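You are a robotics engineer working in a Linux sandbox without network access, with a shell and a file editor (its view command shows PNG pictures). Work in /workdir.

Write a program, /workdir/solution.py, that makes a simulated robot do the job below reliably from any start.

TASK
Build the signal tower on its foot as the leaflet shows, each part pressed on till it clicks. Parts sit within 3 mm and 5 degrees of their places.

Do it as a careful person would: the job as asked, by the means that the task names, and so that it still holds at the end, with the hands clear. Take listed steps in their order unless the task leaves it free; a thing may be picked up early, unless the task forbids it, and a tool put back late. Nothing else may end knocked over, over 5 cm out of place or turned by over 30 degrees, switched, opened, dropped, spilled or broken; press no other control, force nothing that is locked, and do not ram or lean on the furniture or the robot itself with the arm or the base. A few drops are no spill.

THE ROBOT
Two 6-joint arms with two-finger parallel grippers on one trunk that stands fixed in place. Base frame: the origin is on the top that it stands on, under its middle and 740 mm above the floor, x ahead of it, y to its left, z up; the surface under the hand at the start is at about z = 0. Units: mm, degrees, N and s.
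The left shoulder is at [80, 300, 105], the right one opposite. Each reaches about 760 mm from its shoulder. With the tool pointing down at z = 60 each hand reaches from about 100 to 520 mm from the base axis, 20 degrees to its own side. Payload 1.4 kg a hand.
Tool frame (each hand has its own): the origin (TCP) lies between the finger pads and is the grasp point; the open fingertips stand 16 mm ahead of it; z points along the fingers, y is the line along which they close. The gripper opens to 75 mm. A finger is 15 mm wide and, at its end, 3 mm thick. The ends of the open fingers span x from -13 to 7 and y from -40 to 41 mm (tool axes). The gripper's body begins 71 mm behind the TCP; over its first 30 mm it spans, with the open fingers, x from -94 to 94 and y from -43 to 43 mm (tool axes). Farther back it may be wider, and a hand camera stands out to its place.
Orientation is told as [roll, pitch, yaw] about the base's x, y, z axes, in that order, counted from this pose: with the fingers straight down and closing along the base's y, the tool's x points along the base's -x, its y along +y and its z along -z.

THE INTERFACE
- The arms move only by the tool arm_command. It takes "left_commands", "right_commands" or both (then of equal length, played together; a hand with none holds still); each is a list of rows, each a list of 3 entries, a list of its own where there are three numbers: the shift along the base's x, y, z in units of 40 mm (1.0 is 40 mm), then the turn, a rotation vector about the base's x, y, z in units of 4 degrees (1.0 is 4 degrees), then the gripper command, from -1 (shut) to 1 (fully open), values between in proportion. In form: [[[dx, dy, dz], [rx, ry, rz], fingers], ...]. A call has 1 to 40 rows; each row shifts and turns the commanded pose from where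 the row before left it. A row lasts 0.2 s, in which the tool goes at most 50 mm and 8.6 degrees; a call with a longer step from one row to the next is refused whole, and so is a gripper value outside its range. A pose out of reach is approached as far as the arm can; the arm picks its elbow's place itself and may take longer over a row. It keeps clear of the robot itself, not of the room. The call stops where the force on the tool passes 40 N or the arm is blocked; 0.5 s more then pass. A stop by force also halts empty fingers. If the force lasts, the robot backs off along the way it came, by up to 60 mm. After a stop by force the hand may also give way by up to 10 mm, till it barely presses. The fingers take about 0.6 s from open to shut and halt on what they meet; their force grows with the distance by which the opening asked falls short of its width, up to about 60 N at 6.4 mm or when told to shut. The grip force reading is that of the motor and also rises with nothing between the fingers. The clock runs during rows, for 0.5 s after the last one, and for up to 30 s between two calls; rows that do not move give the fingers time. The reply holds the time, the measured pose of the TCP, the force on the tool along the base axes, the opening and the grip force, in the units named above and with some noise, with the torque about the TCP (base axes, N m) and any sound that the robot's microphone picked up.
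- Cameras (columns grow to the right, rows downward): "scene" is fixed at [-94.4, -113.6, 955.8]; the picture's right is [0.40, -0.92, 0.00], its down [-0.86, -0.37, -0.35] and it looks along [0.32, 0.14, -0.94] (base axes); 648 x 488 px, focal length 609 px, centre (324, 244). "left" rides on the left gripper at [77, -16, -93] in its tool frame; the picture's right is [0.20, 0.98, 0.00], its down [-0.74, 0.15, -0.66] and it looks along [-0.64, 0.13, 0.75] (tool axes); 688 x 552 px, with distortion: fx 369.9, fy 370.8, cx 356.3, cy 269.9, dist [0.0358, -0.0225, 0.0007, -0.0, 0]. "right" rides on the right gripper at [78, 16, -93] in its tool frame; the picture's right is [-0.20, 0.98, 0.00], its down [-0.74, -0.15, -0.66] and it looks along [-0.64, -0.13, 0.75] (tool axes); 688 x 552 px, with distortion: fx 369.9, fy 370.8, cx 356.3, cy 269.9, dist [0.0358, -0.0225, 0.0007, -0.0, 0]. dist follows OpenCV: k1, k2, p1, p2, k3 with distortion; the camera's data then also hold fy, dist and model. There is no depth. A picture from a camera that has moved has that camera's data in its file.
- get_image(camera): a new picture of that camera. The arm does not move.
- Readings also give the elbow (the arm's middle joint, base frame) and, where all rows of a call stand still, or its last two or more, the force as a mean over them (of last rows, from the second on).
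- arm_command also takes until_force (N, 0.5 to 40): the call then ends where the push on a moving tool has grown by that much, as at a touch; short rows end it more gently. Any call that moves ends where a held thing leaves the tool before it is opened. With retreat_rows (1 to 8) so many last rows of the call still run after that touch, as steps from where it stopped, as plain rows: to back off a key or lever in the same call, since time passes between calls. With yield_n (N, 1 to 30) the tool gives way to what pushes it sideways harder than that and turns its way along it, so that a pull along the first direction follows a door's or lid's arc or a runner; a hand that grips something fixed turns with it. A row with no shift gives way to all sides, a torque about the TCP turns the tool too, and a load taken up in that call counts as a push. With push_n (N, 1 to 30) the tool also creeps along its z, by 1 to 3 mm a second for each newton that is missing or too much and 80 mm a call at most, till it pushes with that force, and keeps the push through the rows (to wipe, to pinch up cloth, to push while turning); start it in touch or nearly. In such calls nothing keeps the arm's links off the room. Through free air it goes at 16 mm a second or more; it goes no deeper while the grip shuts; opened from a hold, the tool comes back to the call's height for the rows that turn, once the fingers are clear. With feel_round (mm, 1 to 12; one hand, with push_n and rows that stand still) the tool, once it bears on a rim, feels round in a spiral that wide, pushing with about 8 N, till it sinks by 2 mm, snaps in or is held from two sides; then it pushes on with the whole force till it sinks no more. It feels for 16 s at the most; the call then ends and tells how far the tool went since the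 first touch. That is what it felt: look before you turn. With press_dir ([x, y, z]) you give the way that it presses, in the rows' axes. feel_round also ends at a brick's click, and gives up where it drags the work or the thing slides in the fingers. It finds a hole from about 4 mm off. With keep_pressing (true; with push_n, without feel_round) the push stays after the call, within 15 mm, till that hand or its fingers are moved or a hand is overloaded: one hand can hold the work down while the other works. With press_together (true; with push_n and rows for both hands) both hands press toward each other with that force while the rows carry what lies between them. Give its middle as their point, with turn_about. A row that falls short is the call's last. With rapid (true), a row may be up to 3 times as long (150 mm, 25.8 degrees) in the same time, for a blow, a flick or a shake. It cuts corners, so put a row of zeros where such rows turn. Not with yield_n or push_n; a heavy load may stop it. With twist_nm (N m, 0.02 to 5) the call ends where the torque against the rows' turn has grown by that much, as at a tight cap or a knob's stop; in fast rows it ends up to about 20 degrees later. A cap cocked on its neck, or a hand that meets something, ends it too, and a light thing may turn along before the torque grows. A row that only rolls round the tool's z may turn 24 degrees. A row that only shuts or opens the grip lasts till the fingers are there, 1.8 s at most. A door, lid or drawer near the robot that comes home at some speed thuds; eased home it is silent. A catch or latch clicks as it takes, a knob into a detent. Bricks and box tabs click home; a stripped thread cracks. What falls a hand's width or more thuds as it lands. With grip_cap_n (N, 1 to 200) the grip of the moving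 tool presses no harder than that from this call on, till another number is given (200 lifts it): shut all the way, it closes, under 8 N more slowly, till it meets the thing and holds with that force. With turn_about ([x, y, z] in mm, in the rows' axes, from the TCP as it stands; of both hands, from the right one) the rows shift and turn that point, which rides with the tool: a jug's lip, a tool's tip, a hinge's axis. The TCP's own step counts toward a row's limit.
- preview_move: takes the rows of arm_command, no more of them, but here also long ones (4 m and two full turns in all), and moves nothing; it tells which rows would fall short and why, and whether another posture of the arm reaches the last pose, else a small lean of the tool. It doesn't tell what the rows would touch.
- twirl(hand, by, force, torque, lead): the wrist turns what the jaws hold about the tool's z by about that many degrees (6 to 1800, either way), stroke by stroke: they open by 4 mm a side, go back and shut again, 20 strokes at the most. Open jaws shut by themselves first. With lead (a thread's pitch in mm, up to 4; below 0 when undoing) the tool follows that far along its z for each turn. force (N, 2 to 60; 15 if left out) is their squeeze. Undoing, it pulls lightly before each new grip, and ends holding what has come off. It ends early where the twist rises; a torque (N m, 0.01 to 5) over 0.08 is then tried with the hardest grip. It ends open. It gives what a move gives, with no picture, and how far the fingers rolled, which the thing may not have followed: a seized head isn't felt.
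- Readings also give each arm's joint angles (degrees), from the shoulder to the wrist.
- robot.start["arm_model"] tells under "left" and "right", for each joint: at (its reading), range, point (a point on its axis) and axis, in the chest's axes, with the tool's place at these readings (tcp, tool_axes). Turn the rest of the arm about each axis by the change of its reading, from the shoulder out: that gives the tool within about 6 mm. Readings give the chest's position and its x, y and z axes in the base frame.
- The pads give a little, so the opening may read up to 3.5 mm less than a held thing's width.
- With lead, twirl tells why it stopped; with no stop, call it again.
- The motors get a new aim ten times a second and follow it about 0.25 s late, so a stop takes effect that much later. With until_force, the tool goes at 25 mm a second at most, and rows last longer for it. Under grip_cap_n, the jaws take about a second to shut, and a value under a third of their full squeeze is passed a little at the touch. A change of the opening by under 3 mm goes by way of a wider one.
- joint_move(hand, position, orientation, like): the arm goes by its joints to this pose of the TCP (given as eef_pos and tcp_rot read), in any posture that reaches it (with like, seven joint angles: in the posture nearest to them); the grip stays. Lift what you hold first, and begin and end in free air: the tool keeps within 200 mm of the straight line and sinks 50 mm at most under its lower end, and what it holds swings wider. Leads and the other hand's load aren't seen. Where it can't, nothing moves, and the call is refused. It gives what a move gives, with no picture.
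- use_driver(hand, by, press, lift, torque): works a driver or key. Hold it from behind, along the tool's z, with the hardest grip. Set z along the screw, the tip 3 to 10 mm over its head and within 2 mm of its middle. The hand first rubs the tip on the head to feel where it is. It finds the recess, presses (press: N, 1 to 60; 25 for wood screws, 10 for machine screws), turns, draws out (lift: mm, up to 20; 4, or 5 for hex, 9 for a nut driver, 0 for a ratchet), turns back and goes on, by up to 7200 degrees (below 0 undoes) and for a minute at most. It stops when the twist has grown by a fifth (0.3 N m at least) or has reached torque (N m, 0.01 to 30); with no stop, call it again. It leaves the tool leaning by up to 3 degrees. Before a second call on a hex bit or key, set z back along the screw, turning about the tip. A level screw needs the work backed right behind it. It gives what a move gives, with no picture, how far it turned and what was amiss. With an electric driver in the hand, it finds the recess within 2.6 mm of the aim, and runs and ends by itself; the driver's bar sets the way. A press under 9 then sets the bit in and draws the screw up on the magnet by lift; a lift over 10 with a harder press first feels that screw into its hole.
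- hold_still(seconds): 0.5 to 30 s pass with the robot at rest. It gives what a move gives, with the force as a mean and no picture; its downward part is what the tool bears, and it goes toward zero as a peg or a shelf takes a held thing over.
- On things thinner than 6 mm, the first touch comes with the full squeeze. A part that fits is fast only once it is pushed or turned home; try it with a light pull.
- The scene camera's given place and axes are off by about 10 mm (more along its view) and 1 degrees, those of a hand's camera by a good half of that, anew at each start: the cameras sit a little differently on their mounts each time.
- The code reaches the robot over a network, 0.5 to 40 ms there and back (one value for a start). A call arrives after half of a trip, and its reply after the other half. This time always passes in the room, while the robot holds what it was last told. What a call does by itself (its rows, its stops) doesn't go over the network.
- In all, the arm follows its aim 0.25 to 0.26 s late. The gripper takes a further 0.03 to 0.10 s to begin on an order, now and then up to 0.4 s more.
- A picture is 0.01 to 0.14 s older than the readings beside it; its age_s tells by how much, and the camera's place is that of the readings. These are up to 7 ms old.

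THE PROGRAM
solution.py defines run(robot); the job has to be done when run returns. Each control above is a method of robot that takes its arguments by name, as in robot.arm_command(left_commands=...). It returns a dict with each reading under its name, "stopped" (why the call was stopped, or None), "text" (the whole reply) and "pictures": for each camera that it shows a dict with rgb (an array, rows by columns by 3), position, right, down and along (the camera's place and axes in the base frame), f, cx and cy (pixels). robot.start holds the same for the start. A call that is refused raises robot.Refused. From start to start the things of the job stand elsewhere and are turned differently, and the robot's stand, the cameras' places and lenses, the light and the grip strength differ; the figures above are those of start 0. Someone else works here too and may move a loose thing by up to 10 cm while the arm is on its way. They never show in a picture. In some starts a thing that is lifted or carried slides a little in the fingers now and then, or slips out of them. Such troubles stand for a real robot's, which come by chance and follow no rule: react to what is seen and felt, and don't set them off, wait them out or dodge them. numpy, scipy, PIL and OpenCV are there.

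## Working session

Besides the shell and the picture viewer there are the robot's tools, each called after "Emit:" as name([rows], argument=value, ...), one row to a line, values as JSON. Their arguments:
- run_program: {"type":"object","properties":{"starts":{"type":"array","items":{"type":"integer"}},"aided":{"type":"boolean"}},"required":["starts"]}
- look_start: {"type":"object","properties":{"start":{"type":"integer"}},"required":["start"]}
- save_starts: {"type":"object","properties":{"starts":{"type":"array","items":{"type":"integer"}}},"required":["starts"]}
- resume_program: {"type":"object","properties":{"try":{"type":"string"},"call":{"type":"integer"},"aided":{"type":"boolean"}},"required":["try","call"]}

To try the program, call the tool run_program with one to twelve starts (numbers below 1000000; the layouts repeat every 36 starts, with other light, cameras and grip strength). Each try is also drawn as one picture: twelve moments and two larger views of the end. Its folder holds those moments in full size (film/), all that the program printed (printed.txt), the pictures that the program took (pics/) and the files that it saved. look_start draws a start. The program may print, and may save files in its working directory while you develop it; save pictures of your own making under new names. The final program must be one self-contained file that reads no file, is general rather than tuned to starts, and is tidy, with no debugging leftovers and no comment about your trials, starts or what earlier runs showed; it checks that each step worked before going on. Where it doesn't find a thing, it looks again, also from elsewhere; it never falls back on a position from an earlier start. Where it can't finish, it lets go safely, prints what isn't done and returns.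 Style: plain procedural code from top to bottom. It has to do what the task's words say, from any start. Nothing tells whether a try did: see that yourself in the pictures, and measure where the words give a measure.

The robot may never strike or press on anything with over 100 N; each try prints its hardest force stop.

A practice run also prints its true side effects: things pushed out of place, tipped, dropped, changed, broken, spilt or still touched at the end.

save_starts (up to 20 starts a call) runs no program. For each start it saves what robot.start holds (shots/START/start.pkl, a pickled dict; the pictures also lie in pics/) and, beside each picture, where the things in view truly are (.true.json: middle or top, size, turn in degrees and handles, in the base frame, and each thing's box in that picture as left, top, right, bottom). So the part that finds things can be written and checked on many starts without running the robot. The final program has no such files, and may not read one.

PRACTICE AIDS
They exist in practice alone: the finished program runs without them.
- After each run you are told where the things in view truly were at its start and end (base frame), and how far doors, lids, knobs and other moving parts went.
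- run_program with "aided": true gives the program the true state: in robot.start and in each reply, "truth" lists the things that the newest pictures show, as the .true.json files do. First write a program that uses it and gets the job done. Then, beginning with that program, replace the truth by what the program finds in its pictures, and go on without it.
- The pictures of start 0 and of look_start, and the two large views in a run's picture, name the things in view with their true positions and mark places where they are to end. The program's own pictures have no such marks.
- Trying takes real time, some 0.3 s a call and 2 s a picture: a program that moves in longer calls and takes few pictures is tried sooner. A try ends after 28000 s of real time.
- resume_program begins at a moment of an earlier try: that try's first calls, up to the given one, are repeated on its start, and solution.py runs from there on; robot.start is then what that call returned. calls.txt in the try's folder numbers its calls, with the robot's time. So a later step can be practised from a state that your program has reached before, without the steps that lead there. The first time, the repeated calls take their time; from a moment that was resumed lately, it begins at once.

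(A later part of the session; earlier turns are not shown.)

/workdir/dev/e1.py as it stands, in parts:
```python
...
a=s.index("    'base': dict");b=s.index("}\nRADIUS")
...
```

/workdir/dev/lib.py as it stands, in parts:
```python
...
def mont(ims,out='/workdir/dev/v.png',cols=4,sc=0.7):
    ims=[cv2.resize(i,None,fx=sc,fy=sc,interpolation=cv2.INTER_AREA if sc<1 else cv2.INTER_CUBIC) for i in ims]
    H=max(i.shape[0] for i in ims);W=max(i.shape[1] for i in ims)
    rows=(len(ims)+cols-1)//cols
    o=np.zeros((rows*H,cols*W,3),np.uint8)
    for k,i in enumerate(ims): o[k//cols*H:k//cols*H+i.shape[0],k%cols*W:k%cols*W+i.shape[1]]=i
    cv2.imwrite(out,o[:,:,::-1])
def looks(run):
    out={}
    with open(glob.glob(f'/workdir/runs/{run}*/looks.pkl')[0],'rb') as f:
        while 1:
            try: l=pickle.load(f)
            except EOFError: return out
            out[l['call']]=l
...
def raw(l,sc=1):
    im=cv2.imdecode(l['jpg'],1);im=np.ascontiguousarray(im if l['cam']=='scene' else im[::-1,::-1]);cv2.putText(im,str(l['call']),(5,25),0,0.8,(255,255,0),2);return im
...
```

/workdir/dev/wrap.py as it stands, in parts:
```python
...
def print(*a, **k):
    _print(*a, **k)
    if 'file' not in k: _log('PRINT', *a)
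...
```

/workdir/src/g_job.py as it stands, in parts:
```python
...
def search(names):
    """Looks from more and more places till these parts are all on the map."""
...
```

View /workdir/dev/v.png

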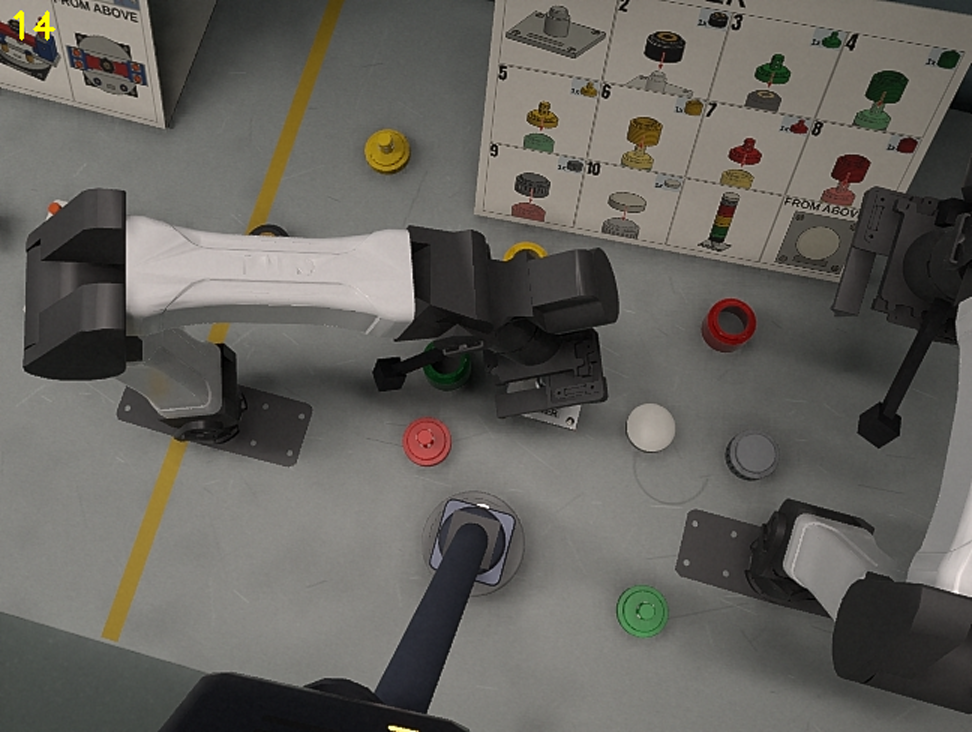

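```bash
cd /workdir; W=230 dev/lg 042_start215 0 1000 'locate\|pic\|held\|tower\|see_part\|PARK\|TRAVEL\|SEARCH' | grep -v "mv . .*g [0-9.]* *$" | awk -F'[][]' '$2>=215' | grep -v "PRINT \[" | cut -c1-170 | head -150
```

```text
[216] PRESS left [284.3,73.2,174.6]
[218] PUSH left 26 5
[219]    mv l 3 [-2.5,2.6,-1.9] > [283.2,70.3,195.1] [0.0,-24.9,-45.5] F [-0.2,-1.9,0.7] g 0.0 heard: snap
[221] STEP built 6 snaps 6 pops 0
[222] PICK left red lens -50.9 30
[228] GRASP left red lens [399.3,-127.6,0.0]
[234] STEP built 6 snaps 6 pops 0
[234] MOUNT left -45.4
[243] STEP built 7 snaps 6 pops 0
[243] FASTEN left
[243] SEE_TOP left 33
[247] GRASP left red lens [289.4,78.5,151.2]
[248]    mv l 5 [3.1,10.2,-37.1] > [288.9,77.5,180.2] [1.6,-31.9,-46.7] F [0.0,0.1,0.3] g 65.9 heard: pop, pop, pop, pop
[252]    mv l 3 [0.0,0.0,0.0] > [283.6,77.0,179.0] [0.6,-31.0,-46.3] F [0.7,-1.2,0.7] g 48.3 heard: snap, snap
[253] PRINT the red lens did not sit right
[253] BACK_OFF
[254] STEP built 6 snaps 8 pops 4
[254] MOUNT left -22.9
[285] STEP built 7 snaps 8 pops 4
[285] FASTEN left
[285] SEE_TOP left 33
[288] PRESS left [282.8,74.2,188.7]
[292] PUSH left 26 8
[295]    mv l 2 [-2.3,1.9,-1.9] > [279.5,70.7,205.6] [-0.1,-32.4,-23.0] F [0.8,-1.7,4.7] g 33.3 heard: snap
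[297] STEP built 7 snaps 9 pops 4
[298] PICK left grey buzzer -56.2 35
[304] GRASP left grey buzzer [226.6,-205.8,0.0]
[308] STEP built 7 snaps 9 pops 4
[308] MOUNT left -67.9
[318] STEP built 8 snaps 9 pops 4
[318] FASTEN left
[318] SEE_TOP left 0
[321] PRESS left [282.7,74.3,210.5]
[323] PUSH left 26 9
[326]    mv l 2 [-1.7,2.2,-1.9] > [280.6,72.2,227.4] [0.6,-36.2,-68.4] F [-1.3,0.7,1.7] g 0.0 heard: snap
[328] STEP built 8 snaps 10 pops 4
[329] PICK left white cap -14.7 30
[336] GRASP left white cap [355.6,225.2,0.0]
[340] STEP built 8 snaps 10 pops 4
[340] MOUNT left -67.9
[351] STEP built 9 snaps 10 pops 4
[351] FASTEN left
[351] SEE_TOP left 0
[354] PRESS left [283.1,74.3,222.7]
[356] PUSH left 26 10
[362]    mv l 2 [-2.0,2.5,-1.9] > [281.3,71.0,238.3] [1.4,-30.0,-68.7] F [-0.5,-0.7,12.7] g 0.0 heard: snap
[364] STEP built 9 snaps 11 pops 4
[364] REFASTEN 0
[374] PUSH left 20 11
[379]    mv l 1 [0.1,0.7,-1.8] > [281.6,80.2,53.9] [-3.1,53.1,72.1] F [-0.6,-0.8,0.9] g 48.4 heard: pop
[380]    mv l 1 [0.1,0.7,-1.8] > [281.0,79.9,53.6] [-3.2,52.9,72.0] F [0.6,1.8,3.1] g 48.4 heard: snap
[383] STEP built 9 snaps 12 pops 5
[383] REFASTEN 0
[392] PUSH left 20 12
[402]    mv l 1 [0.1,0.7,-1.8] > [281.0,81.0,52.7] [-3.3,53.1,72.0] F [2.3,0.2,5.2] g 48.6 heard: pop
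[403]    mv l 10 [-0.7,-6.6,16.9] > [281.6,80.2,54.3] [-2.9,53.7,72.0] F [-3.0,0.9,0.1] g 48.6 heard: snap
[405] STEP built 9 snaps 13 pops 6
[405] REFASTEN 0
[414]    mv l 3 [0.0,0.0,0.0] > [281.5,80.3,54.2] [-3.5,53.3,72.0] F [2.7,-0.1,0.1] g 48.4 heard: pop, pop
[414] PUSH left 20 13
[415]    mv l 1 [0.1,0.7,-1.8] > [281.4,80.2,54.1] [-2.9,53.0,72.3] F [-1.7,0.0,0.5] g 48.4 heard: snap
[418] STEP built 9 snaps 14 pops 8
[418] REFASTEN 0
[427] PUSH left 20 14
[433]    mv l 1 [0.1,0.7,-1.8] > [281.4,80.8,52.0] [-3.0,53.3,72.2] F [2.8,0.9,3.0] g 48.4 heard: snap
[436] STEP built 9 snaps 15 pops 8
[436] REFASTEN 1
[449] PUSH left 20 15
[457]    mv l 1 [0.1,0.7,-1.8] > [282.6,81.6,64.2] [-2.3,53.3,72.3] F [-3.6,-0.5,4.3] g 48.9 heard: pop
[462] STEP built 9 snaps 15 pops 9
[462] REFASTEN 0
[471]    mv l 3 [0.0,0.0,0.0] > [281.3,80.7,54.3] [-3.1,53.5,72.0] F [1.5,0.1,1.6] g 48.4 heard: snap
[471] PUSH left 20 15
[474] STEP built 9 snaps 16 pops 9
[474] REFASTEN 1
[483]    mv l 3 [0.0,0.0,0.0] > [281.5,80.1,65.0] [-3.4,53.7,72.0] F [-0.8,-0.6,0.5] g 48.9 heard: pop
[483] PUSH left 20 16
[496] STEP built 9 snaps 16 pops 10
[496] REFASTEN 0
[505] PUSH left 20 16
[510]    mv l 1 [0.1,0.7,-1.8] > [281.2,80.2,52.2] [-2.4,53.7,72.6] F [-0.7,1.0,5.1] g 48.4 heard: snap
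[513] STEP built 9 snaps 17 pops 10
[513] REFASTEN 1
[522] PUSH left 20 17
[529]    mv l 1 [0.1,0.7,-1.8] > [281.1,80.0,64.0] [-3.2,53.0,71.6] F [-2.5,1.7,4.0] g 48.9 heard: pop
[530]    mv l 1 [0.1,0.7,-1.8] > [280.8,80.0,63.7] [-3.4,53.1,71.6] F [2.6,4.2,8.4] g 48.9 heard: snap
[532]    mv l 3 [0.0,0.0,0.0] > [281.0,79.8,65.2] [-3.5,53.8,71.8] F [0.5,0.0,-0.5] g 74.8 heard: snap
[533] STEP built 9 snaps 19 pops 11
[533] REFASTEN 0
[542] PUSH left 20 19
[544]    mv l 1 [0.1,0.7,-1.8] > [281.5,80.2,53.4] [-3.2,54.0,71.7] F [-2.7,3.5,2.2] g 48.4 heard: pop
[546]    mv l 1 [0.1,0.7,-1.8] > [281.3,80.6,53.1] [-3.5,53.9,71.4] F [-1.7,3.1,4.7] g 48.4 heard: snap
[549] STEP built 9 snaps 20 pops 12
[549] REFASTEN 0
[560] PUSH left 20 20
[567]    mv l 1 [0.1,0.7,-1.8] > [280.9,80.7,52.9] [-4.2,52.7,71.1] F [3.1,-1.2,2.8] g 48.4 heard: pop
[568]    mv l 1 [0.1,0.7,-1.8] > [281.4,81.7,52.5] [-4.0,52.8,71.5] F [0.0,-1.1,3.5] g 48.4 heard: snap
[571] STEP built 9 snaps 21 pops 13
[571] REFASTEN 0
[580] PUSH left 20 21
[585]    mv l 1 [0.1,0.7,-1.8] > [281.4,80.1,54.2] [-2.9,53.5,72.0] F [-2.0,0.1,2.8] g 48.6 heard: pop
[586]    mv l 1 [0.1,0.7,-1.8] > [281.2,79.9,53.8] [-3.0,53.4,71.9] F [1.6,0.4,6.1] g 48.6 heard: snap
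[589] STEP built 9 snaps 22 pops 14
[589] REFASTEN 0
[598] PUSH left 20 22
[599]    mv l 1 [0.1,0.7,-1.8] > [281.5,80.6,52.8] [-3.5,54.0,71.8] F [0.8,0.8,3.4] g 48.4 heard: pop
[601]    mv l 1 [0.1,0.7,-1.8] > [281.0,80.1,52.6] [-3.4,54.1,72.0] F [0.3,2.0,4.1] g 48.4 heard: snap
[604] STEP built 9 snaps 23 pops 15
[604] REFASTEN 0
[614] PUSH left 20 23
[620]    mv l 1 [0.1,0.7,-1.8] > [281.1,80.4,52.9] [-3.3,53.1,72.2] F [2.8,0.7,1.5] g 48.4 heard: pop
[621]    mv l 1 [0.1,0.7,-1.8] > [280.9,80.3,52.5] [-3.0,53.0,72.1] F [0.6,-0.7,4.0] g 48.4 heard: snap
[624] STEP built 9 snaps 24 pops 16
[624] REFASTEN 0
[634] PUSH left 20 24
[641]    mv l 1 [0.1,0.7,-1.8] > [281.0,80.8,52.5] [-3.3,53.1,71.9] F [2.9,1.9,4.3] g 48.4 heard: pop
[642]    mv l 1 [0.1,0.7,-1.8] > [281.1,81.1,51.5] [-3.3,53.2,72.1] F [1.7,2.1,6.9] g 48.4 heard: snap
[645] STEP built 9 snaps 25 pops 17
[645] REFASTEN 0
[655] PUSH left 20 25
[657]    mv l 1 [0.1,0.7,-1.8] > [281.0,79.9,54.7] [-2.8,53.5,72.2] F [-0.6,2.9,2.9] g 48.4 heard: pop
[661]    mv l 1 [0.1,0.7,-1.8] > [280.9,80.1,53.6] [-2.8,53.2,72.4] F [-1.9,1.2,3.8] g 48.4 heard: snap
[664] STEP built 9 snaps 26 pops 18
[664] REFASTEN 0
[673] PUSH left 20 26
[686] STEP built 9 snaps 26 pops 18
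[686] REFASTEN 1
[695] PUSH left 20 26
[708] STEP built 9 snaps 26 pops 18
[708] REFASTEN 2
[719] PUSH right 20 26
[732] STEP built 9 snaps 26 pops 18
[732] REFASTEN 3
[741] PUSH right 20 26
[746]    mv r 1 [0.3,-0.5,-1.9] > [277.5,65.3,110.6] [9.4,53.0,-51.5] F [3.1,-0.2,4.5] g 48.7 heard: pop
[750]    mv r 1 [0.3,-0.5,-1.9] > [278.1,65.3,109.2] [8.7,52.5,-52.0] F [-2.0,-2.5,5.0] g 48.7 heard: snap, pop
[753] STEP built 9 snaps 27 pops 20
[753] REFASTEN 0
[762]    mv r 3 [0.0,0.0,0.0] > [278.8,66.0,55.8] [8.3,53.0,-44.8] F [2.1,-0.9,1.8] g 48.4 heard: snap
[762] PUSH right 20 27
[765] STEP built 9 snaps 28 pops 20
[765] REFASTEN 1
[774] PUSH right 20 28
[775]    mv r 1 [0.3,-0.5,-1.8] > [278.9,65.6,67.0] [8.8,53.4,-44.5] F [0.1,0.1,-0.3] g 48.9 heard: pop
[787] STEP built 9 snaps 28 pops 21
[787] REFASTEN 0
[797]    mv r 3 [0.0,0.0,0.0] > [278.8,66.7,57.0] [8.4,53.0,-44.9] F [-0.1,-1.1,0.0] g 48.4 heard: snap
[797] PUSH right 20 28
[800] STEP built 9 snaps 29 pops 21
[800] REFASTEN 1
```

```bash
cd /workdir; W=230 dev/lg 042_start215 233 256; python3 - <<'E'
exec(open('/workdir/dev/lib.py').read())
L=looks('042_start215');cs=[c for c in L if 233<=c<=258];print(cs)
mont([raw(L[c]) for c in cs],cols=4,sc=0.62)
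E
```

```text
[233]    mv l 5 [0.0,0.0,68.0] > [396.4,-127.0,97.5] [0.0,-31.4,-51.4] F [-3.3,4.6,-1.6] g 48.9
[234]    pic left
[234]   locate (4, 2.0) share 0.76 11.1 d [1.1,-0.6,2.0] tilt [0.1,-0.2]
[234]   held [2.5,0.3,24.6] [-28.8,-0.2]
[234] STEP built 6 snaps 6 pops 0
[234] MOUNT left -45.4
[234] TRAVEL left [283.1,74.0,212.0] -45.4 30.2
[234] PARK right
[235]    mv l 11 [-118.6,201.5,132.6] > [276.1,75.0,228.2] [0.5,-30.1,-45.7] F [1.9,-2.3,2.2] g 48.9
[236]    pic left
[236]   locate (4, 2.0) share 0.84 12.2 d [-0.0,-0.1,0.0] tilt [0.0,0.1]
[236]   held [2.5,0.2,24.6] [-28.8,-0.1]
[236]   locate (30, 6) share 0.84 12.9 d [-0.5,-1.0,-2.6] tilt [0.9,-0.7]
[236]   tower err [-2.1,8.1,-1.6] bend [-0.2,-0.3,-0.5] off [-1.5,2.0,54.1] tilt [-0.5,-0.1]
[237]    mv l 3 [1.5,-2.0,-19.1] > [278.6,73.6,209.9] [0.5,-30.1,-45.8] F [0.7,-0.9,0.5] g 48.9
[238]    pic left
[238]   locate (4, 2.0) share 0.84 12.0 d [-0.0,0.0,-0.0] tilt [0.0,0.0]
[238]   held [2.5,0.2,24.6] [-28.8,-0.0]
[238]   locate (4, 1.5) share 0.85 12.8 d [0.6,1.0,0.3] tilt [0.1,-0.1]
[238]   tower err [-2.8,7.2,-2.0] bend [-0.2,-0.4,-0.5] off [0.3,-0.4,35.4] tilt [-0.6,-0.1]
[239]    mv l 3 [-0.3,0.4,-22.4] > [276.7,74.2,187.0] [0.5,-30.2,-45.9] F [1.5,-1.7,1.0] g 48.9
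[240]    pic left
[240]   locate (4, 2.0) share 0.84 11.4 d [-0.2,0.1,0.1] tilt [0.0,-0.1]
[240]   held [2.7,0.1,24.5] [-28.9,-0.1]
[240]   locate (4, 1.5) share 0.86 10.6 d [-1.0,-1.2,-0.3] tilt [-0.2,0.4]
[240]   tower err [-1.6,8.1,-1.6] bend [-0.3,-0.0,-0.4] off [-0.8,1.5,12.9] tilt [-0.4,-0.4]
[241]    mv l 1 [0.8,-1.5,-5.4] > [277.6,72.5,182.6] [0.5,-30.3,-46.0] F [1.0,-0.8,1.5] g 48.9
[242]    pic left
[242]   locate (4, 2.0) share 0.81 11.3 d [-0.0,0.0,0.0] tilt [0.0,-0.0]
[242]   held [2.8,0.1,24.4] [-28.9,-0.0]
[242]   locate (4, 1.5) share 0.87 9.9 d [-0.3,-0.3,0.1] tilt [-0.1,0.1]
[242]   tower err [-1.3,8.3,-1.7] bend [-0.3,0.1,-0.4] off [0.4,0.0,8.5] tilt [-0.4,-0.4]
[243]    mv l 3 [0.0,0.0,0.0] > [276.8,72.3,181.4] [0.5,-30.3,-46.1] F [0.1,1.5,-0.2] g 65.9
[243] STEP built 7 snaps 6 pops 0
[243] FASTEN left
[243] SEE_TOP left 33
[244]    mv l 5 [3.3,-2.5,33.5] > [281.4,68.2,215.7] [0.5,-31.0,-46.1] F [-1.2,0.9,-3.7] g 65.9
[245]    mv l 3 [0.0,0.0,0.0] > [281.9,67.3,216.0] [0.5,-30.9,-46.1] F [-1.2,1.6,-1.2] g 32.9
[246]    pic left
[246]   locate (12, 6.0) share 0.44 6.4 d [6.3,7.8,1.1] tilt [0.3,2.3]
[246]   locate (16, 12) share 0.70 9.7 d [7.0,6.0,0.4] tilt [9.6,10.5]
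[246]   locate (8, 1.5) share 0.93 8.6 d [0.7,1.5,0.3] tilt [0.1,-0.2]
[246]   tower err [-2.1,7.0,-1.9] bend [-0.3,-0.1,-0.4] 
[247]    mv l 3 [0.0,0.0,0.0] > [281.6,68.0,215.1] [0.5,-30.8,-46.1] F [1.5,-0.6,0.7] g 65.9
[247] GRASP left red lens [289.4,78.5,151.2]
[248]    mv l 5 [3.1,10.2,-37.1] > [288.9,77.5,180.2] [1.6,-31.9,-46.7] F [0.0,0.1,0.3] g 65.9 heard: pop, pop, pop, pop
[248] PRINT [248] heard: pop, pop, pop, pop
[249]    mv l 3 [-2.9,0.5,-1.5] > [283.6,79.1,176.5] [1.0,-30.9,-46.4] F [1.2,-1.6,0.7] g 65.9
[250]    mv l 1 [0.8,-0.6,1.1] > [283.6,79.4,176.6] [1.0,-30.9,-46.4] F [0.4,-0.2,-1.3] g 65.9
[251]    mv l 1 [0.8,-0.8,1.0] > [284.7,78.4,178.7] [0.9,-31.1,-46.3] F [-1.6,1.5,-1.8] g 65.9
[252]    mv l 3 [0.0,0.0,0.0] > [283.6,77.0,179.0] [0.6,-31.0,-46.3] F [0.7,-1.2,0.7] g 48.3 heard: snap, snap
[252] PRINT [252] heard: snap, snap
[253]    mv l 16 [0.0,0.0,46.0] > [283.1,78.2,225.4] [0.6,-31.0,-46.3] F [-1.3,1.1,-2.4] g 48.3
[253] PRINT the red lens did not sit right
[253] BACK_OFF
[254]    mv l 6 [0.0,0.0,50.0] > [281.9,78.6,275.2] [0.6,-31.0,-46.4] F [-1.7,1.4,-3.4] g 48.3
[254] STEP built 6 snaps 8 pops 4
[254] MOUNT left -22.9
[254] TRAVEL left [283.1,74.0,212.0] -22.9 30.2
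[254] PARK right
[255]    mv l 4 [-5.4,-7.9,-47.1] > [276.4,70.2,228.3] [-0.2,-29.2,-23.3] F [1.6,-0.6,3.4] g 48.3
[256]    pic left
[256]   locate (4, 2.0) share 0.40 4.2 d [1.1,-0.5,4.0] tilt [0.1,-0.3]
[256]   locate (16, 12) share 0.48 6.3 d [11.5,-2.1,3.1] tilt [-2.7,-10.4]
[256]   held [-6.5,2.2,29.8] [-30.1,4.4]
[256]   locate (30, 6) share 0.86 13.2 d [-0.4,1.2,0.4] tilt [0.3,-0.6]
[256]   tower err [-2.1,6.6,-2.4] bend [0.1,-0.6,-0.6] off [10.8,-3.3,53.2] tilt [3.7,3.8]
[234, 236, 238, 240, 242, 246, 256, 258]
```

View /workdir/dev/v.png

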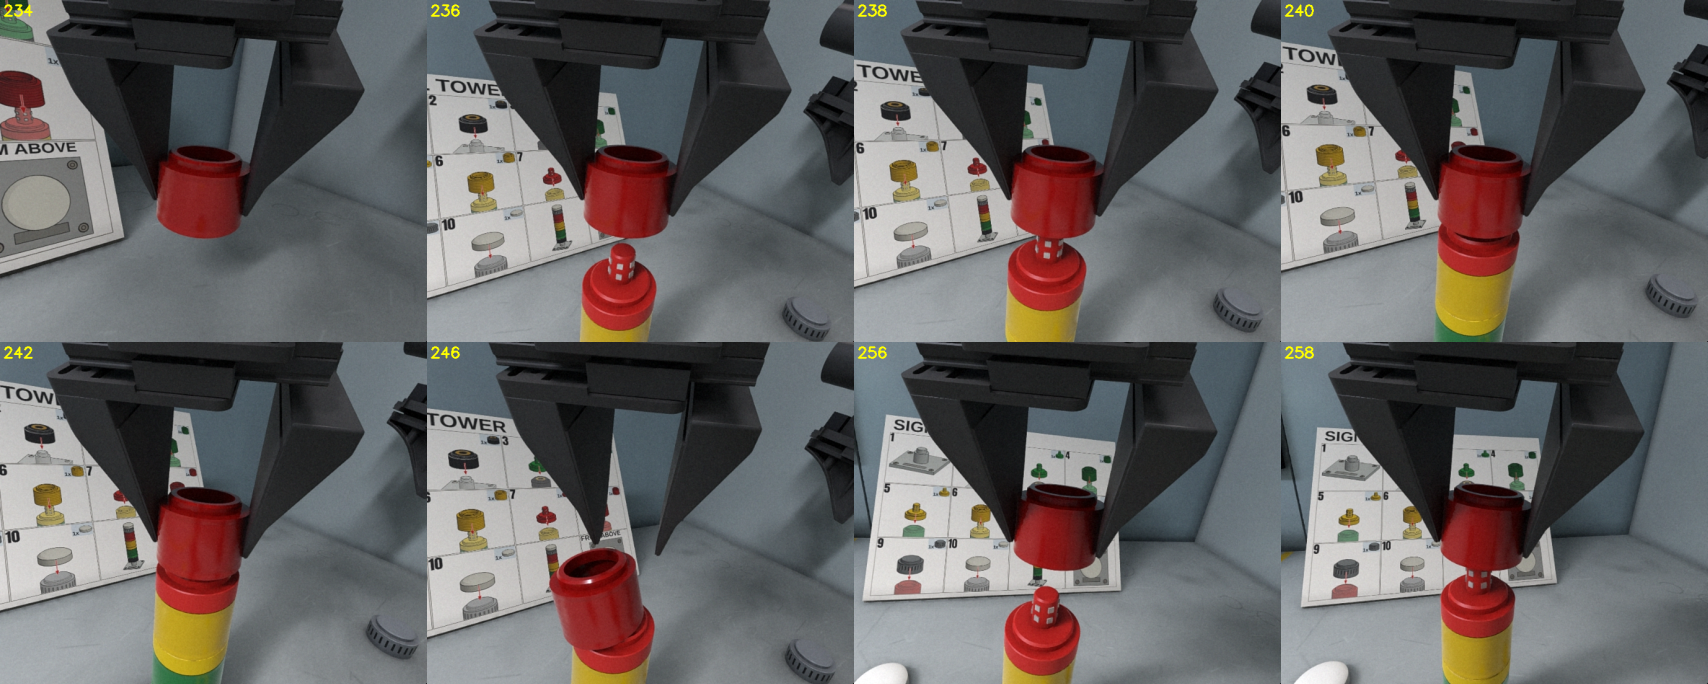

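```bash
cd /workdir; for s in 156 148 180 202 203 205 206 214 200; do echo "== $s"; W=200 dev/lg 042_start$s 0 1000 | grep "heard: .*pop\|heard: .*thud\|PRINT [a-z]\|REFASTEN\|MOUNT" | grep -v "PRINT \[" | sed -e 's/>.*heard/heard/' -e 's/MOUNT \(.\).*/M\1/' -e 's/REFASTEN /R/' -e 's/PRINT //' -e 's/   *mv . [0-9]* / /' | tr '\n' ' ' | cut -c1-1500; echo; done
```

```text
== 156
[26] Mr [57] Mr [86] Ml [119] Ml [153] Mr [185] Ml [202] [0.0,0.0,-4.8] heard: snap, pop [216] Mr [249] Ml [276] Ml [303] R0 [321] [-2.1,-3.3,11.4] heard: pop [324] the tower is built, and every joint has clicked 

== 148
[45] Ml [82] Mr [116] Mr [145] Mr [171] Mr [200] Ml [219] [0.0,0.0,-4.1] heard: snap, pop [234] Mr [264] Mr [293] Mr [313] R0 [329] the tower is built, and every joint has clicked 

== 180
[42] Ml [73] Ml [100] Ml [120] the yellow lamp is not where it was [139] Ml [153] [1.5,-2.9,0.4] heard: pop [166] Mr [195] Ml [226] Mr [256] Mr [284] Mr [308] R0 [324] the tower is built, and every joint has clicked 

== 202
[26] Mr [57] Mr [86] Ml [120] Mr [148] Mr [180] Mr [205] Mr [224] [4.5,3.5,2.3] heard: pop [237] Mr [267] Mr [268] [-11.3,-113.9,170.1] heard: thud stopped in row 12 (right hand): the held thing left the tool; the commanded pose is now th [268] the white cap slipped out of the fingers [286] Mr [305] R0 [319] the tower is built, and every joint has clicked 

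== 203
[44] Ml [79] Mr [109] Mr [137] Mr [164] Mr [193] Mr [219] Mr [248] Mr [279] Mr [300] the tower is built, and every joint has clicked 

== 205
[58] Mr [120] Mr [153] Ml [169] [0.0,0.0,-4.7] heard: snap, pop [183] Mr [208] Mr [243] Mr [270] Mr [300] Mr [327] Ml [347] R0 [364] the tower is built, and every joint has clicked 

== 206
[46] Ml [80] Mr [110] Mr [140] Ml [170] [0.0,0.0,-4.1] heard: snap, pop [188] Mr [217] Mr [247] Ml [282] Mr [311] Mr [332] R0 [338] the left arm stopped: out of reach [340] R0 [357] the tower is built, and every joint has clicked 

== 214
[39] the black base has been moved [52] Ml [81] Ml [109] Ml [137] Ml [169] Ml [199] Ml [228] Ml [257] Ml [284] Ml [303] [-2.7,2.8,-1.9] heard: snap, pop, pop [305] R0 [317] R1 [327] [0.0,0.0,0.0] heard: snap, pop [331] the tower is built, and every joint has clicked 

== 200
[48] Ml [86] Mr [119] Ml [153] Ml [185] Mr [225] Ml [255] Ml [273] [0.0,0.0,-4.9] heard: snap, pop, pop [288] Mr [314] the white cap slipped out of the fingers [331] Mr [358] [-1.7,-2.0,-1.9] heard: snap, pop [360] R0 [384] R1 [402] [0.3,0.6,-1.8] heard: snap, pop [403] [-2.5,-5.2,13.2] heard: snap, pop [405] R0 [421] the tower is built, and every joint has clicked 
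```

```bash
cd /workdir; export W=190; dev/lg 042_start156 196 205; echo; dev/lg 042_start148 213 221; echo; dev/lg 042_start205 163 171; echo; dev/lg 042_start206 164 172;echo; dev/lg 042_start200 267 275; cat dev/presses.py
```

```text
[196]    pic left
[196]   locate (4, 2.0) share 0.82 10.4 d [-0.0,-0.1,-0.0] tilt [0.1,0.0]
[196]   held [0.8,0.1,20.0] [-29.0,0.2]
[196]   locate (4, 1.5) share 0.82 8.6 d [-0.4,-0.1,0.0] tilt [0.1,-0.0]
[196]   tower err [-2.1,2.8,-4.2] bend [-1.2,0.3,0.5] off [0.6,0.2,7.6] tilt [0.0,-0.1]
[197]    mv l 3 [0.0,0.0,0.0] > [230.1,-74.6,168.6] [-1.4,-30.9,-64.8] F [-1.4,1.4,-1.6] g 65.7
[197] STEP built 6 snaps 5 pops 0
[197] FASTEN left
[197] SEE_TOP left 0
[198]    mv l 5 [1.1,-2.6,37.8] > [231.3,-77.0,206.9] [-1.4,-31.1,-64.8] F [-1.6,2.4,-2.0] g 65.7
[199]    mv l 3 [0.0,0.0,0.0] > [231.4,-76.9,206.0] [-1.4,-31.0,-64.8] F [0.0,0.7,-0.9] g 0.0
[200]    pic left
[200]   locate (12, 6.0) share 0.76 11.3 d [1.0,0.6,-0.1] tilt [-0.2,-0.3]
[200]   locate (8, 1.5) share 0.71 4.1 d [0.5,0.8,-0.5] tilt [-0.2,-0.1]
[200]   tower err [-2.4,2.2,-3.8] bend [-1.0,0.2,0.3] 
[200] PRESS left [232.1,-80.1,177.4]
[201]    mv l 2 [1.0,-0.8,-4.7] > [231.7,-77.0,202.1] [-1.4,-30.8,-64.8] F [0.4,-1.0,1.8] g 0.0
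[202]    mv l 3 [0.0,0.0,-4.8] > [232.6,-78.5,198.1] [-1.4,-31.1,-64.8] F [0.5,-3.1,1.8] g 0.0 heard: snap, pop
[202] PRINT [202] heard: snap, pop
[202] PUSH left 26 5
[203]    mv l 1 [0.0,0.0,0.0] > [232.6,-78.5,198.0] [-1.4,-31.1,-64.8] F [1.7,-2.0,2.5] g 0.0
[204]    mv l 4 [0.0,0.0,12.0] > [232.1,-77.7,209.9] [-1.4,-31.3,-64.8] F [-1.8,3.1,-2.1] g 0.0
[204] STEP built 6 snaps 6 pops 1
[204] SEARCH ['red lens']
[205]    pic scene
[205] PICK right red lens 98.5 25
[205] TRAVEL right [258.6,-213.7,68.0] 98.5 25
[205] PARK left

[213]    mv l 3 [0.0,0.0,0.0] > [275.6,-130.9,211.3] [-3.2,-31.7,-61.7] F [-1.7,3.7,-3.2] g 0.0
[214]    pic left
[214]   locate (12, 6.0) share 0.79 10.4 d [0.9,0.8,-0.8] tilt [-0.2,-0.5]
[214]   locate (8, 1.5) share 0.97 3.5 d [-0.2,2.2,-0.0] tilt [0.0,-0.0]
[214]   tower err [1.9,3.8,-8.3] bend [-3.2,1.8,1.5] 
[214] PRESS left [280.4,-132.1,176.2]
[215]    mv l 2 [0.5,-0.7,-6.6] > [275.6,-130.4,203.5] [-3.2,-31.1,-61.7] F [3.0,-5.4,3.8] g 0.0
[216]    mv l 1 [0.3,-0.9,0.8] > [276.5,-132.3,206.0] [-3.2,-31.6,-61.7] F [-2.2,4.8,-3.8] g 0.0
[217]    mv l 1 [-0.3,0.5,-0.9] > [276.1,-131.3,203.4] [-3.2,-31.3,-61.7] F [0.8,-4.3,3.6] g 0.0
[218]    mv l 1 [-0.0,-0.2,0.9] > [276.4,-131.6,204.8] [-3.2,-31.5,-61.7] F [-1.9,2.7,-1.3] g 0.0
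[219]    mv l 3 [0.0,0.0,-4.1] > [276.3,-132.2,202.1] [-3.2,-31.6,-61.7] F [1.4,-1.9,1.9] g 0.0 heard: snap, pop
[219] PRINT [219] heard: snap, pop
[219] PUSH left 26 5
[220]    mv l 1 [0.0,0.0,0.0] > [276.3,-132.2,202.1] [-3.2,-31.6,-61.7] F [0.9,-1.8,2.2] g 0.0
[221]    mv l 4 [0.0,0.0,12.0] > [276.0,-131.6,214.0] [-3.2,-31.6,-61.7] F [-3.2,5.5,-3.6] g 0.0
[221] STEP built 6 snaps 6 pops 1
[221] SEARCH ['red lens']

[163]    pic left
[163]   locate (4, 2.0) share 0.77 10.5 d [-0.2,0.1,0.0] tilt [0.1,-0.1]
[163]   held [5.6,0.1,25.8] [-33.1,-0.2]
[163]   locate (4, 1.5) share 0.74 9.9 d [0.2,-0.1,0.3] tilt [0.1,-0.1]
[163]   tower err [2.1,4.5,-6.3] bend [1.1,1.2,-0.6] off [-0.8,0.1,6.6] tilt [-0.4,0.3]
[164]    mv l 3 [0.0,0.0,0.0] > [276.8,-132.0,99.0] [1.6,-37.2,-63.6] F [0.8,-1.5,0.5] g 66.0
[164] STEP built 3 snaps 2 pops 0
[164] FASTEN left
[164] SEE_TOP left 33
[165]    mv l 4 [1.9,-1.7,31.8] > [279.8,-134.4,130.9] [1.6,-37.6,-63.5] F [-0.9,1.4,-1.3] g 66.0
[166]    mv l 3 [0.0,0.0,0.0] > [279.7,-134.8,132.2] [1.6,-37.5,-63.5] F [-0.9,4.0,-0.6] g 32.9
[167]    pic left
[167]   locate (12, 6.0) share 0.81 12.1 d [1.6,0.7,0.1] tilt [-0.0,0.3]
[167]   locate (8, 1.5) share 0.82 6.9 d [1.3,0.7,-0.1] tilt [-0.0,0.0]
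[167]   tower err [0.8,3.7,-6.2] bend [1.1,1.2,-0.6] 
[167] PRESS left [284.5,-135.9,100.2]
[168]    mv l 2 [0.9,1.2,-6.3] > [280.3,-132.5,126.6] [1.6,-37.0,-63.4] F [-0.6,0.2,0.8] g 32.9
[169]    mv l 3 [0.0,0.0,-4.7] > [281.4,-134.4,122.5] [1.6,-37.7,-63.3] F [0.5,-1.3,3.5] g 32.9 heard: snap, pop
[169] PRINT [169] heard: snap, pop
[169] PUSH left 26 2
[170]    mv l 1 [0.0,0.0,0.0] > [281.4,-134.3,122.4] [1.6,-37.6,-63.3] F [0.1,-0.8,4.3] g 32.9
[171]    mv l 4 [0.0,0.0,12.0] > [281.2,-134.0,133.2] [1.6,-37.5,-63.3] F [0.7,-1.1,0.9] g 32.9
[171] STEP built 3 snaps 3 pops 1
[171] SEARCH ['yellow lamp']

[164]    mv l 3 [0.0,0.0,0.0] > [279.2,-137.7,123.6] [3.5,-31.9,-64.3] F [2.5,-3.4,0.6] g 65.5
[164] STEP built 4 snaps 3 pops 0
[164] FASTEN left
[164] SEE_TOP left 0
[165]    mv l 6 [0.8,-2.2,40.0] > [280.9,-142.4,167.4] [3.5,-32.5,-64.4] F [-2.3,5.0,-1.9] g 65.5
[166]    mv l 3 [-0.6,1.7,-2.7] > [278.8,-139.1,161.9] [3.5,-31.7,-64.4] F [2.2,-3.9,1.5] g 65.5
[167]    mv l 3 [0.0,0.0,0.0] > [278.9,-139.0,163.0] [3.7,-32.0,-64.5] F [0.4,-1.2,0.8] g 0.0
[168]    pic left
[168]   locate (12, 6.0) share 0.80 10.0 d [-0.7,0.9,0.6] tilt [0.1,0.0]
[168]   locate (8, 1.5) share 0.67 5.0 d [0.2,0.3,-0.6] tilt [0.1,-0.0]
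[168]   tower err [-0.2,7.0,-4.9] bend [2.6,1.1,-1.3] 
[168] PRESS left [282.0,-137.5,134.2]
[169]    mv l 2 [0.9,-0.9,-3.8] > [279.2,-140.0,159.3] [3.7,-31.9,-64.5] F [1.1,-2.0,1.4] g 0.0
[170]    mv l 3 [0.0,0.0,-4.1] > [280.0,-141.7,156.6] [3.7,-32.3,-64.5] F [1.4,-2.4,3.4] g 0.0 heard: snap, pop
[170] PRINT [170] heard: snap, pop
[170] PUSH left 26 3
[171]    mv l 1 [0.0,0.0,0.0] > [280.0,-141.7,156.6] [3.7,-32.3,-64.5] F [0.9,-3.0,2.4] g 0.0
[172]    mv l 4 [0.0,0.0,12.0] > [280.6,-141.4,168.3] [3.7,-32.5,-64.4] F [-1.1,4.5,-2.5] g 0.0
[172] STEP built 4 snaps 4 pops 1
[172] SEARCH ['yellow lens']

[267]    mv l 3 [0.0,0.0,0.0] > [279.9,-38.1,223.2] [3.1,-37.6,-57.6] F [0.6,0.0,-0.7] g 33.4
[268]    pic left
[268]   locate (12, 6.0) share 0.79 11.5 d [0.4,0.3,0.2] tilt [-0.5,0.1]
[268]   locate (8, 1.5) share 0.90 5.1 d [0.4,0.2,-0.8] tilt [0.0,0.1]
[268]   tower err [-0.7,9.3,-8.4] bend [1.7,1.6,-0.8] 
[268] PRESS left [283.4,-32.0,189.0]
[269]    mv l 2 [0.4,2.2,-6.3] > [280.0,-34.5,215.7] [2.9,-37.0,-57.3] F [1.6,-2.8,2.8] g 33.4
[270]    mv l 1 [0.2,-1.0,0.8] > [279.9,-34.6,215.5] [2.9,-37.0,-57.3] F [0.7,-1.1,1.3] g 33.4
[271]    mv l 1 [0.3,-0.9,1.0] > [281.2,-36.3,218.2] [2.9,-37.5,-57.3] F [-1.9,3.0,-2.0] g 33.4
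[272]    mv l 1 [-0.6,0.3,-0.9] > [280.4,-36.9,217.8] [2.9,-37.5,-57.4] F [-0.3,0.4,0.7] g 33.4
[273]    mv l 3 [0.0,0.0,-4.9] > [281.2,-39.1,213.9] [2.9,-37.9,-57.4] F [0.8,-2.8,3.2] g 33.4 heard: snap, pop, pop
[273] PRINT [273] heard: snap, pop, pop
[273] PUSH left 26 6
[274]    mv l 1 [0.0,0.0,0.0] > [281.3,-39.2,214.0] [2.9,-37.9,-57.4] F [1.7,-0.9,4.0] g 33.4 heard: snap
[275]    mv l 4 [0.0,0.0,12.0] > [281.4,-36.7,225.4] [2.9,-37.7,-57.3] F [-1.5,3.8,-2.9] g 33.4
[275] STEP built 7 snaps 8 pops 2
[275] SEARCH ['grey buzzer']
import sys,re,json,glob
for r in sys.argv[1:]:
    print('==',r);on=False
    for l in open(glob.glob(f'runs/{r}/log.txt')[0]):
        if 'STEP built' in l: b=int(l.split()[3])
        if re.match(r'\[\d+\] PRESS',l): on=True;out=[l.split()[0],f'part{b}'];z0=None;continue
        if on and ' mv ' in l:
            m=re.search(r'> (\S+) (\S+) F (\S+) g \S+(.*)',l);p,a,f=(json.loads(m[i]) for i in (1,2,3))
            if z0 is None: z0=p[2];out.append(f'{l.split()[2]} pitch{a[1]:.0f}')
            out.append(f'{p[2]-z0:.1f}:{f[2]:.0f}'+m[4].replace(' heard: ','!').replace(' ','')[:12])
        elif on and re.search('STEP|BACK|PARK|TRAVEL',l): on=False;print(*out)
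    if on:print(*out)
```

```bash
cd /workdir; cat > dev/t60.py <<'E'
import sys,re,json,glob,numpy as np
rows=[]
for r in sorted(glob.glob(f'runs/{sys.argv[1]}_*')):
    on=False
    for l in open(r+'/log.txt'):
        if 'STEP built' in l: b=int(l.split()[3])
        if 'tower err' in l: ez=json.loads(l.split()[3])[2]
        m=re.match(r'\[\d+\] PRESS (\w+) (\S+)',l)
        if m: on=True;hand=m[1];top=json.loads(m[2]);n=None;heard='';k=None;call=l.split()[0];continue
        if on and 'PUSH' in l: n=0
        elif on and ' mv ' in l:
            m=re.search(r'> (\S+) (\S+) F (\S+) g \S+(.*)',l);p,a,f=(json.loads(m[i]) for i in (1,2,3))
            if n is not None: n+=1
            if 'snap' in m[4] and k is None: k=n or 0;fz=f[2];pitch=a[1];yaw=a[2]
            if 'pop' in m[4]: heard+=f' pop@{n or 0}'*m[4].count('pop')
        elif on and re.search('STEP|BACK|PARK|TRAVEL',l): on=False;rows.append((r[-3:],call,hand[0],b,k,round(pitch) if k is not None else None,heard))
for b in range(1,10):
    for h in 'lr':
        print(b,h,' '.join(f"{x[4]}/{-x[5] if x[5] else ''}{'!'*x[6].count('pop')}" for x in rows if x[3]==b and x[2]==h))
E
python3 dev/t60.py 042; echo; python3 dev/t60.py 039; echo; W=170 dev/lg 042_start202 218 226;W=170 dev/lg 042_start180 149 156; W=170 dev/lg 042_start214 294 305
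```

```text
1 l 2/20 1/17 1/21 1/21 0/11 0/19 1/10
1 r 1/30 1/22 0/26 1/22
2 l 1/17 1/22 1/20
2 r 1/21 0/-21 2/20 1/11 1/21 1/8 1/19
3 l 0/20 1/16 0/21 0/28 0/38! 0/22 0/20
3 r 1/22 0/21 0/18
4 l 0/20 1/28! 0/22 0/32! 1/22 0/20
4 r 0/23 0/10 0/26 0/19
5 l 0/21 1/30
5 r 0/21 1/21 0/24 1/25 1/21 1/21 1/18 0/9
6 l 0/32! 0/31! 2/32 1/28 0/21 1/25
6 r 0/20 0/21 0/18 0/19
7 l 0/38!! 2/36 0/20 3/32
7 r 1/27 1/25 2/36 2/36! 0/21 1/17
8 l 2/31 1/26 3/36
8 r 1/22 2/28 0/31 1/26 1/20 1/23 1/24
9 l 11/34 2/36 5/25!! 6/30
9 r 6/30 9/33 10/35! 5/24 5/24 5/23

1 l 1/20 2/20 2/22 1/20
1 r 0/35 2/19 1/17 1/23 1/20 1/18 0/23
2 l 1/20 1/29 1/20
2 r 0/20 0/12 1/8 1/22 0/10 0/20 0/30
3 l 1/20 1/27 2/21 0/36 0/34 0/22
3 r 1/20 1/21 0/23 0/11
4 l 0/21 1/20 0/36 1/21 0/21 1/22 0/20
4 r 1/33 0/19 0/23
5 l 0/26! 2/30 2/33 2/25
5 r 0/19 0/19 1/22 1/32 1/25 1/26
6 l 2/25 2/25 1/25 2/28 0/19 1/27! 2/35
6 r 0/19 1/28 1/19
7 l 2/31 1/23 1/27 0/30
7 r 0/29 2/27 0/19 1/28 1/19 1/33!
8 l 3/35! 4/35
8 r 0/23 1/23 1/22 2/34 2/29 1/32 1/32 2/31
9 l 10/33 9/34!
9 r 10/37 6/28 9/37! 4/23!!! 10/34! 11/38 9/35 7/31

[218]    mv r 2 [-1.1,-0.7,-6.9] > [277.2,-131.4,210.7] [-1.0,-36.2,38.7] F [0.4,1.0,1.9] g 32.9
[219]    mv r 2 [1.3,0.9,0.8] > [277.3,-131.2,210.6] [-1.0,-36.2,38.7] F [-1.1,-1.4,-0.7] g 32.9
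[220]    mv r 2 [1.3,0.8,0.9] > [278.6,-129.1,211.6] [-1.0,-36.3,38.8] F [-1.6,-1.1,-2.6] g 32.9
[221]    mv r 2 [0.0,0.0,-3.7] > [279.8,-127.8,209.7] [-1.0,-36.5,38.9] F [1.1,0.5,2.6] g 32.9
[221] PUSH right 26 6
[222]    mv r 2 [-2.2,-1.7,-1.9] > [279.9,-127.7,209.3] [-1.0,-36.5,38.9] F [0.3,0.0,1.7] g 32.9
[223]    mv r 2 [-2.2,-1.7,-1.9] > [278.9,-128.6,208.3] [-1.0,-36.2,38.9] F [-0.3,0.3,0.5] g 32.9 heard: snap
[224]    mv r 4 [4.5,3.5,2.3] > [280.6,-126.8,208.5] [-0.9,-36.8,38.9] F [1.4,1.0,3.8] g 32.9 heard: pop
[224] PRINT [224] heard: pop
[225]    mv r 4 [0.0,0.0,12.0] > [281.2,-126.8,219.5] [-1.0,-36.7,38.9] F [-0.7,-0.9,-2.4] g 32.9
[225] STEP built 7 snaps 7 pops 1
[225] SEARCH ['grey buzzer']
[226]    pic scene
[226] PICK right grey buzzer -18.5 25
[226] TRAVEL right [301.7,-314.9,68.0] -18.5 25
[226] PARK left
[149]    pic left
[149]   locate (12, 6.0) share 0.84 11.5 d [1.2,0.9,0.2] tilt [-0.1,-0.1]
[149]   locate (8, 1.5) share 0.60 3.5 d [2.3,-0.8,0.4] tilt [-0.1,-0.0]
[149]   tower err [-3.5,-3.4,3.1] bend [-1.4,-2.9,3.7] 
[149] PRESS left [234.2,-26.2,132.9]
[150]    mv l 2 [1.3,0.5,-4.5] > [234.7,-17.4,150.9] [-3.2,-27.5,-57.7] F [-1.4,0.3,0.4] g 0.0
[151]    mv l 3 [0.0,0.0,-5.0] > [235.6,-19.1,146.8] [-3.2,-27.9,-57.7] F [1.0,-1.7,3.8] g 0.0
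[151] PUSH left 26 3
[152]    mv l 2 [-1.5,2.9,-1.9] > [234.6,-18.1,146.2] [-3.1,-27.6,-57.8] F [-0.2,0.0,3.7] g 0.0 heard: snap
[153]    mv l 2 [1.5,-2.9,0.4] > [236.0,-20.3,146.2] [-3.2,-28.2,-57.7] F [-1.2,2.4,1.9] g 0.0 heard: pop
[153] PRINT [153] heard: pop
[154]    mv l 4 [0.0,0.0,12.0] > [235.3,-18.7,155.7] [-3.2,-27.9,-57.7] F [-1.1,1.3,-1.2] g 0.0
[154] STEP built 4 snaps 4 pops 1
[154] SEARCH ['yellow lens']
[155]    pic scene
[155] PICK right yellow lens 66.4 25
[155] TRAVEL right [274.9,191.3,68.0] 66.4 25
[155] PARK left
[156]    mv l 16 [22.0,390.5,34.3] > [258.7,372.7,190.8] [0.1,-20.0,20.2] F [0.6,0.4,2.3] g 0.0
[294]    mv l 3 [3.6,-3.2,18.0] > [234.3,116.9,250.6] [1.1,-26.3,-47.9] F [0.5,0.5,-3.0] g 66.3
[295]    mv l 3 [0.0,0.0,0.0] > [234.2,117.0,251.1] [1.1,-25.9,-47.9] F [-1.6,1.5,-0.9] g 0.0
[296]    pic left
[296]   locate (12, 6.0) share 0.86 5.9 d [0.0,0.1,0.8] tilt [-0.9,-0.0]
[296]   locate (8, 1.5) share 0.73 6.9 d [-0.0,0.4,0.5] tilt [-0.0,0.0]
[296]   tower err [-4.6,7.0,-3.4] bend [-0.2,0.8,-1.6] 
[296] PRESS left [231.3,122.1,222.3]
[297]    mv l 2 [-0.8,0.5,-4.7] > [232.7,118.3,245.6] [1.1,-25.3,-48.0] F [1.9,-0.7,2.5] g 0.0
[298]    mv l 2 [0.0,0.0,-3.2] > [233.1,117.4,243.7] [1.1,-25.8,-48.0] F [0.5,-0.9,4.4] g 0.0
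[298] PUSH left 26 8
[299]    mv l 3 [-2.7,2.8,-1.9] > [232.6,117.9,243.4] [1.1,-25.9,-48.0] F [-0.8,0.5,2.6] g 0.0
[300]    mv l 3 [-2.7,2.8,-1.9] > [232.0,118.9,242.9] [1.1,-25.7,-48.0] F [1.1,-0.5,8.6] g 0.0
[301]    mv l 3 [-2.7,2.8,-1.9] > [232.0,119.0,242.4] [0.8,-25.5,-47.8] F [0.4,-0.5,9.8] g 0.0
[302]    mv l 3 [-2.7,2.8,-1.9] > [231.7,119.2,242.0] [0.8,-25.2,-47.9] F [-0.4,0.5,9.6] g 0.0
[303]    mv l 3 [-2.7,2.8,-1.9] > [230.2,120.0,240.7] [0.9,-24.6,-48.0] F [0.1,0.2,11.3] g 0.0 heard: snap, pop, pop
[303] PRINT [303] heard: snap, pop, pop
[304]    mv l 11 [13.7,-14.0,8.1] > [233.3,117.1,242.0] [0.9,-25.9,-47.8] F [0.0,0.6,2.5] g 0.0
[305]    mv l 4 [0.0,0.0,12.0] > [233.4,116.7,253.3] [0.9,-25.9,-47.9] F [-0.1,0.9,-2.1] g 0.0
[305] STEP built 9 snaps 9 pops 2
[305] REFASTEN 0
[305] TRAVEL left [232.5,177.3,94.0] 89.0 -53
[305] PARK right
```

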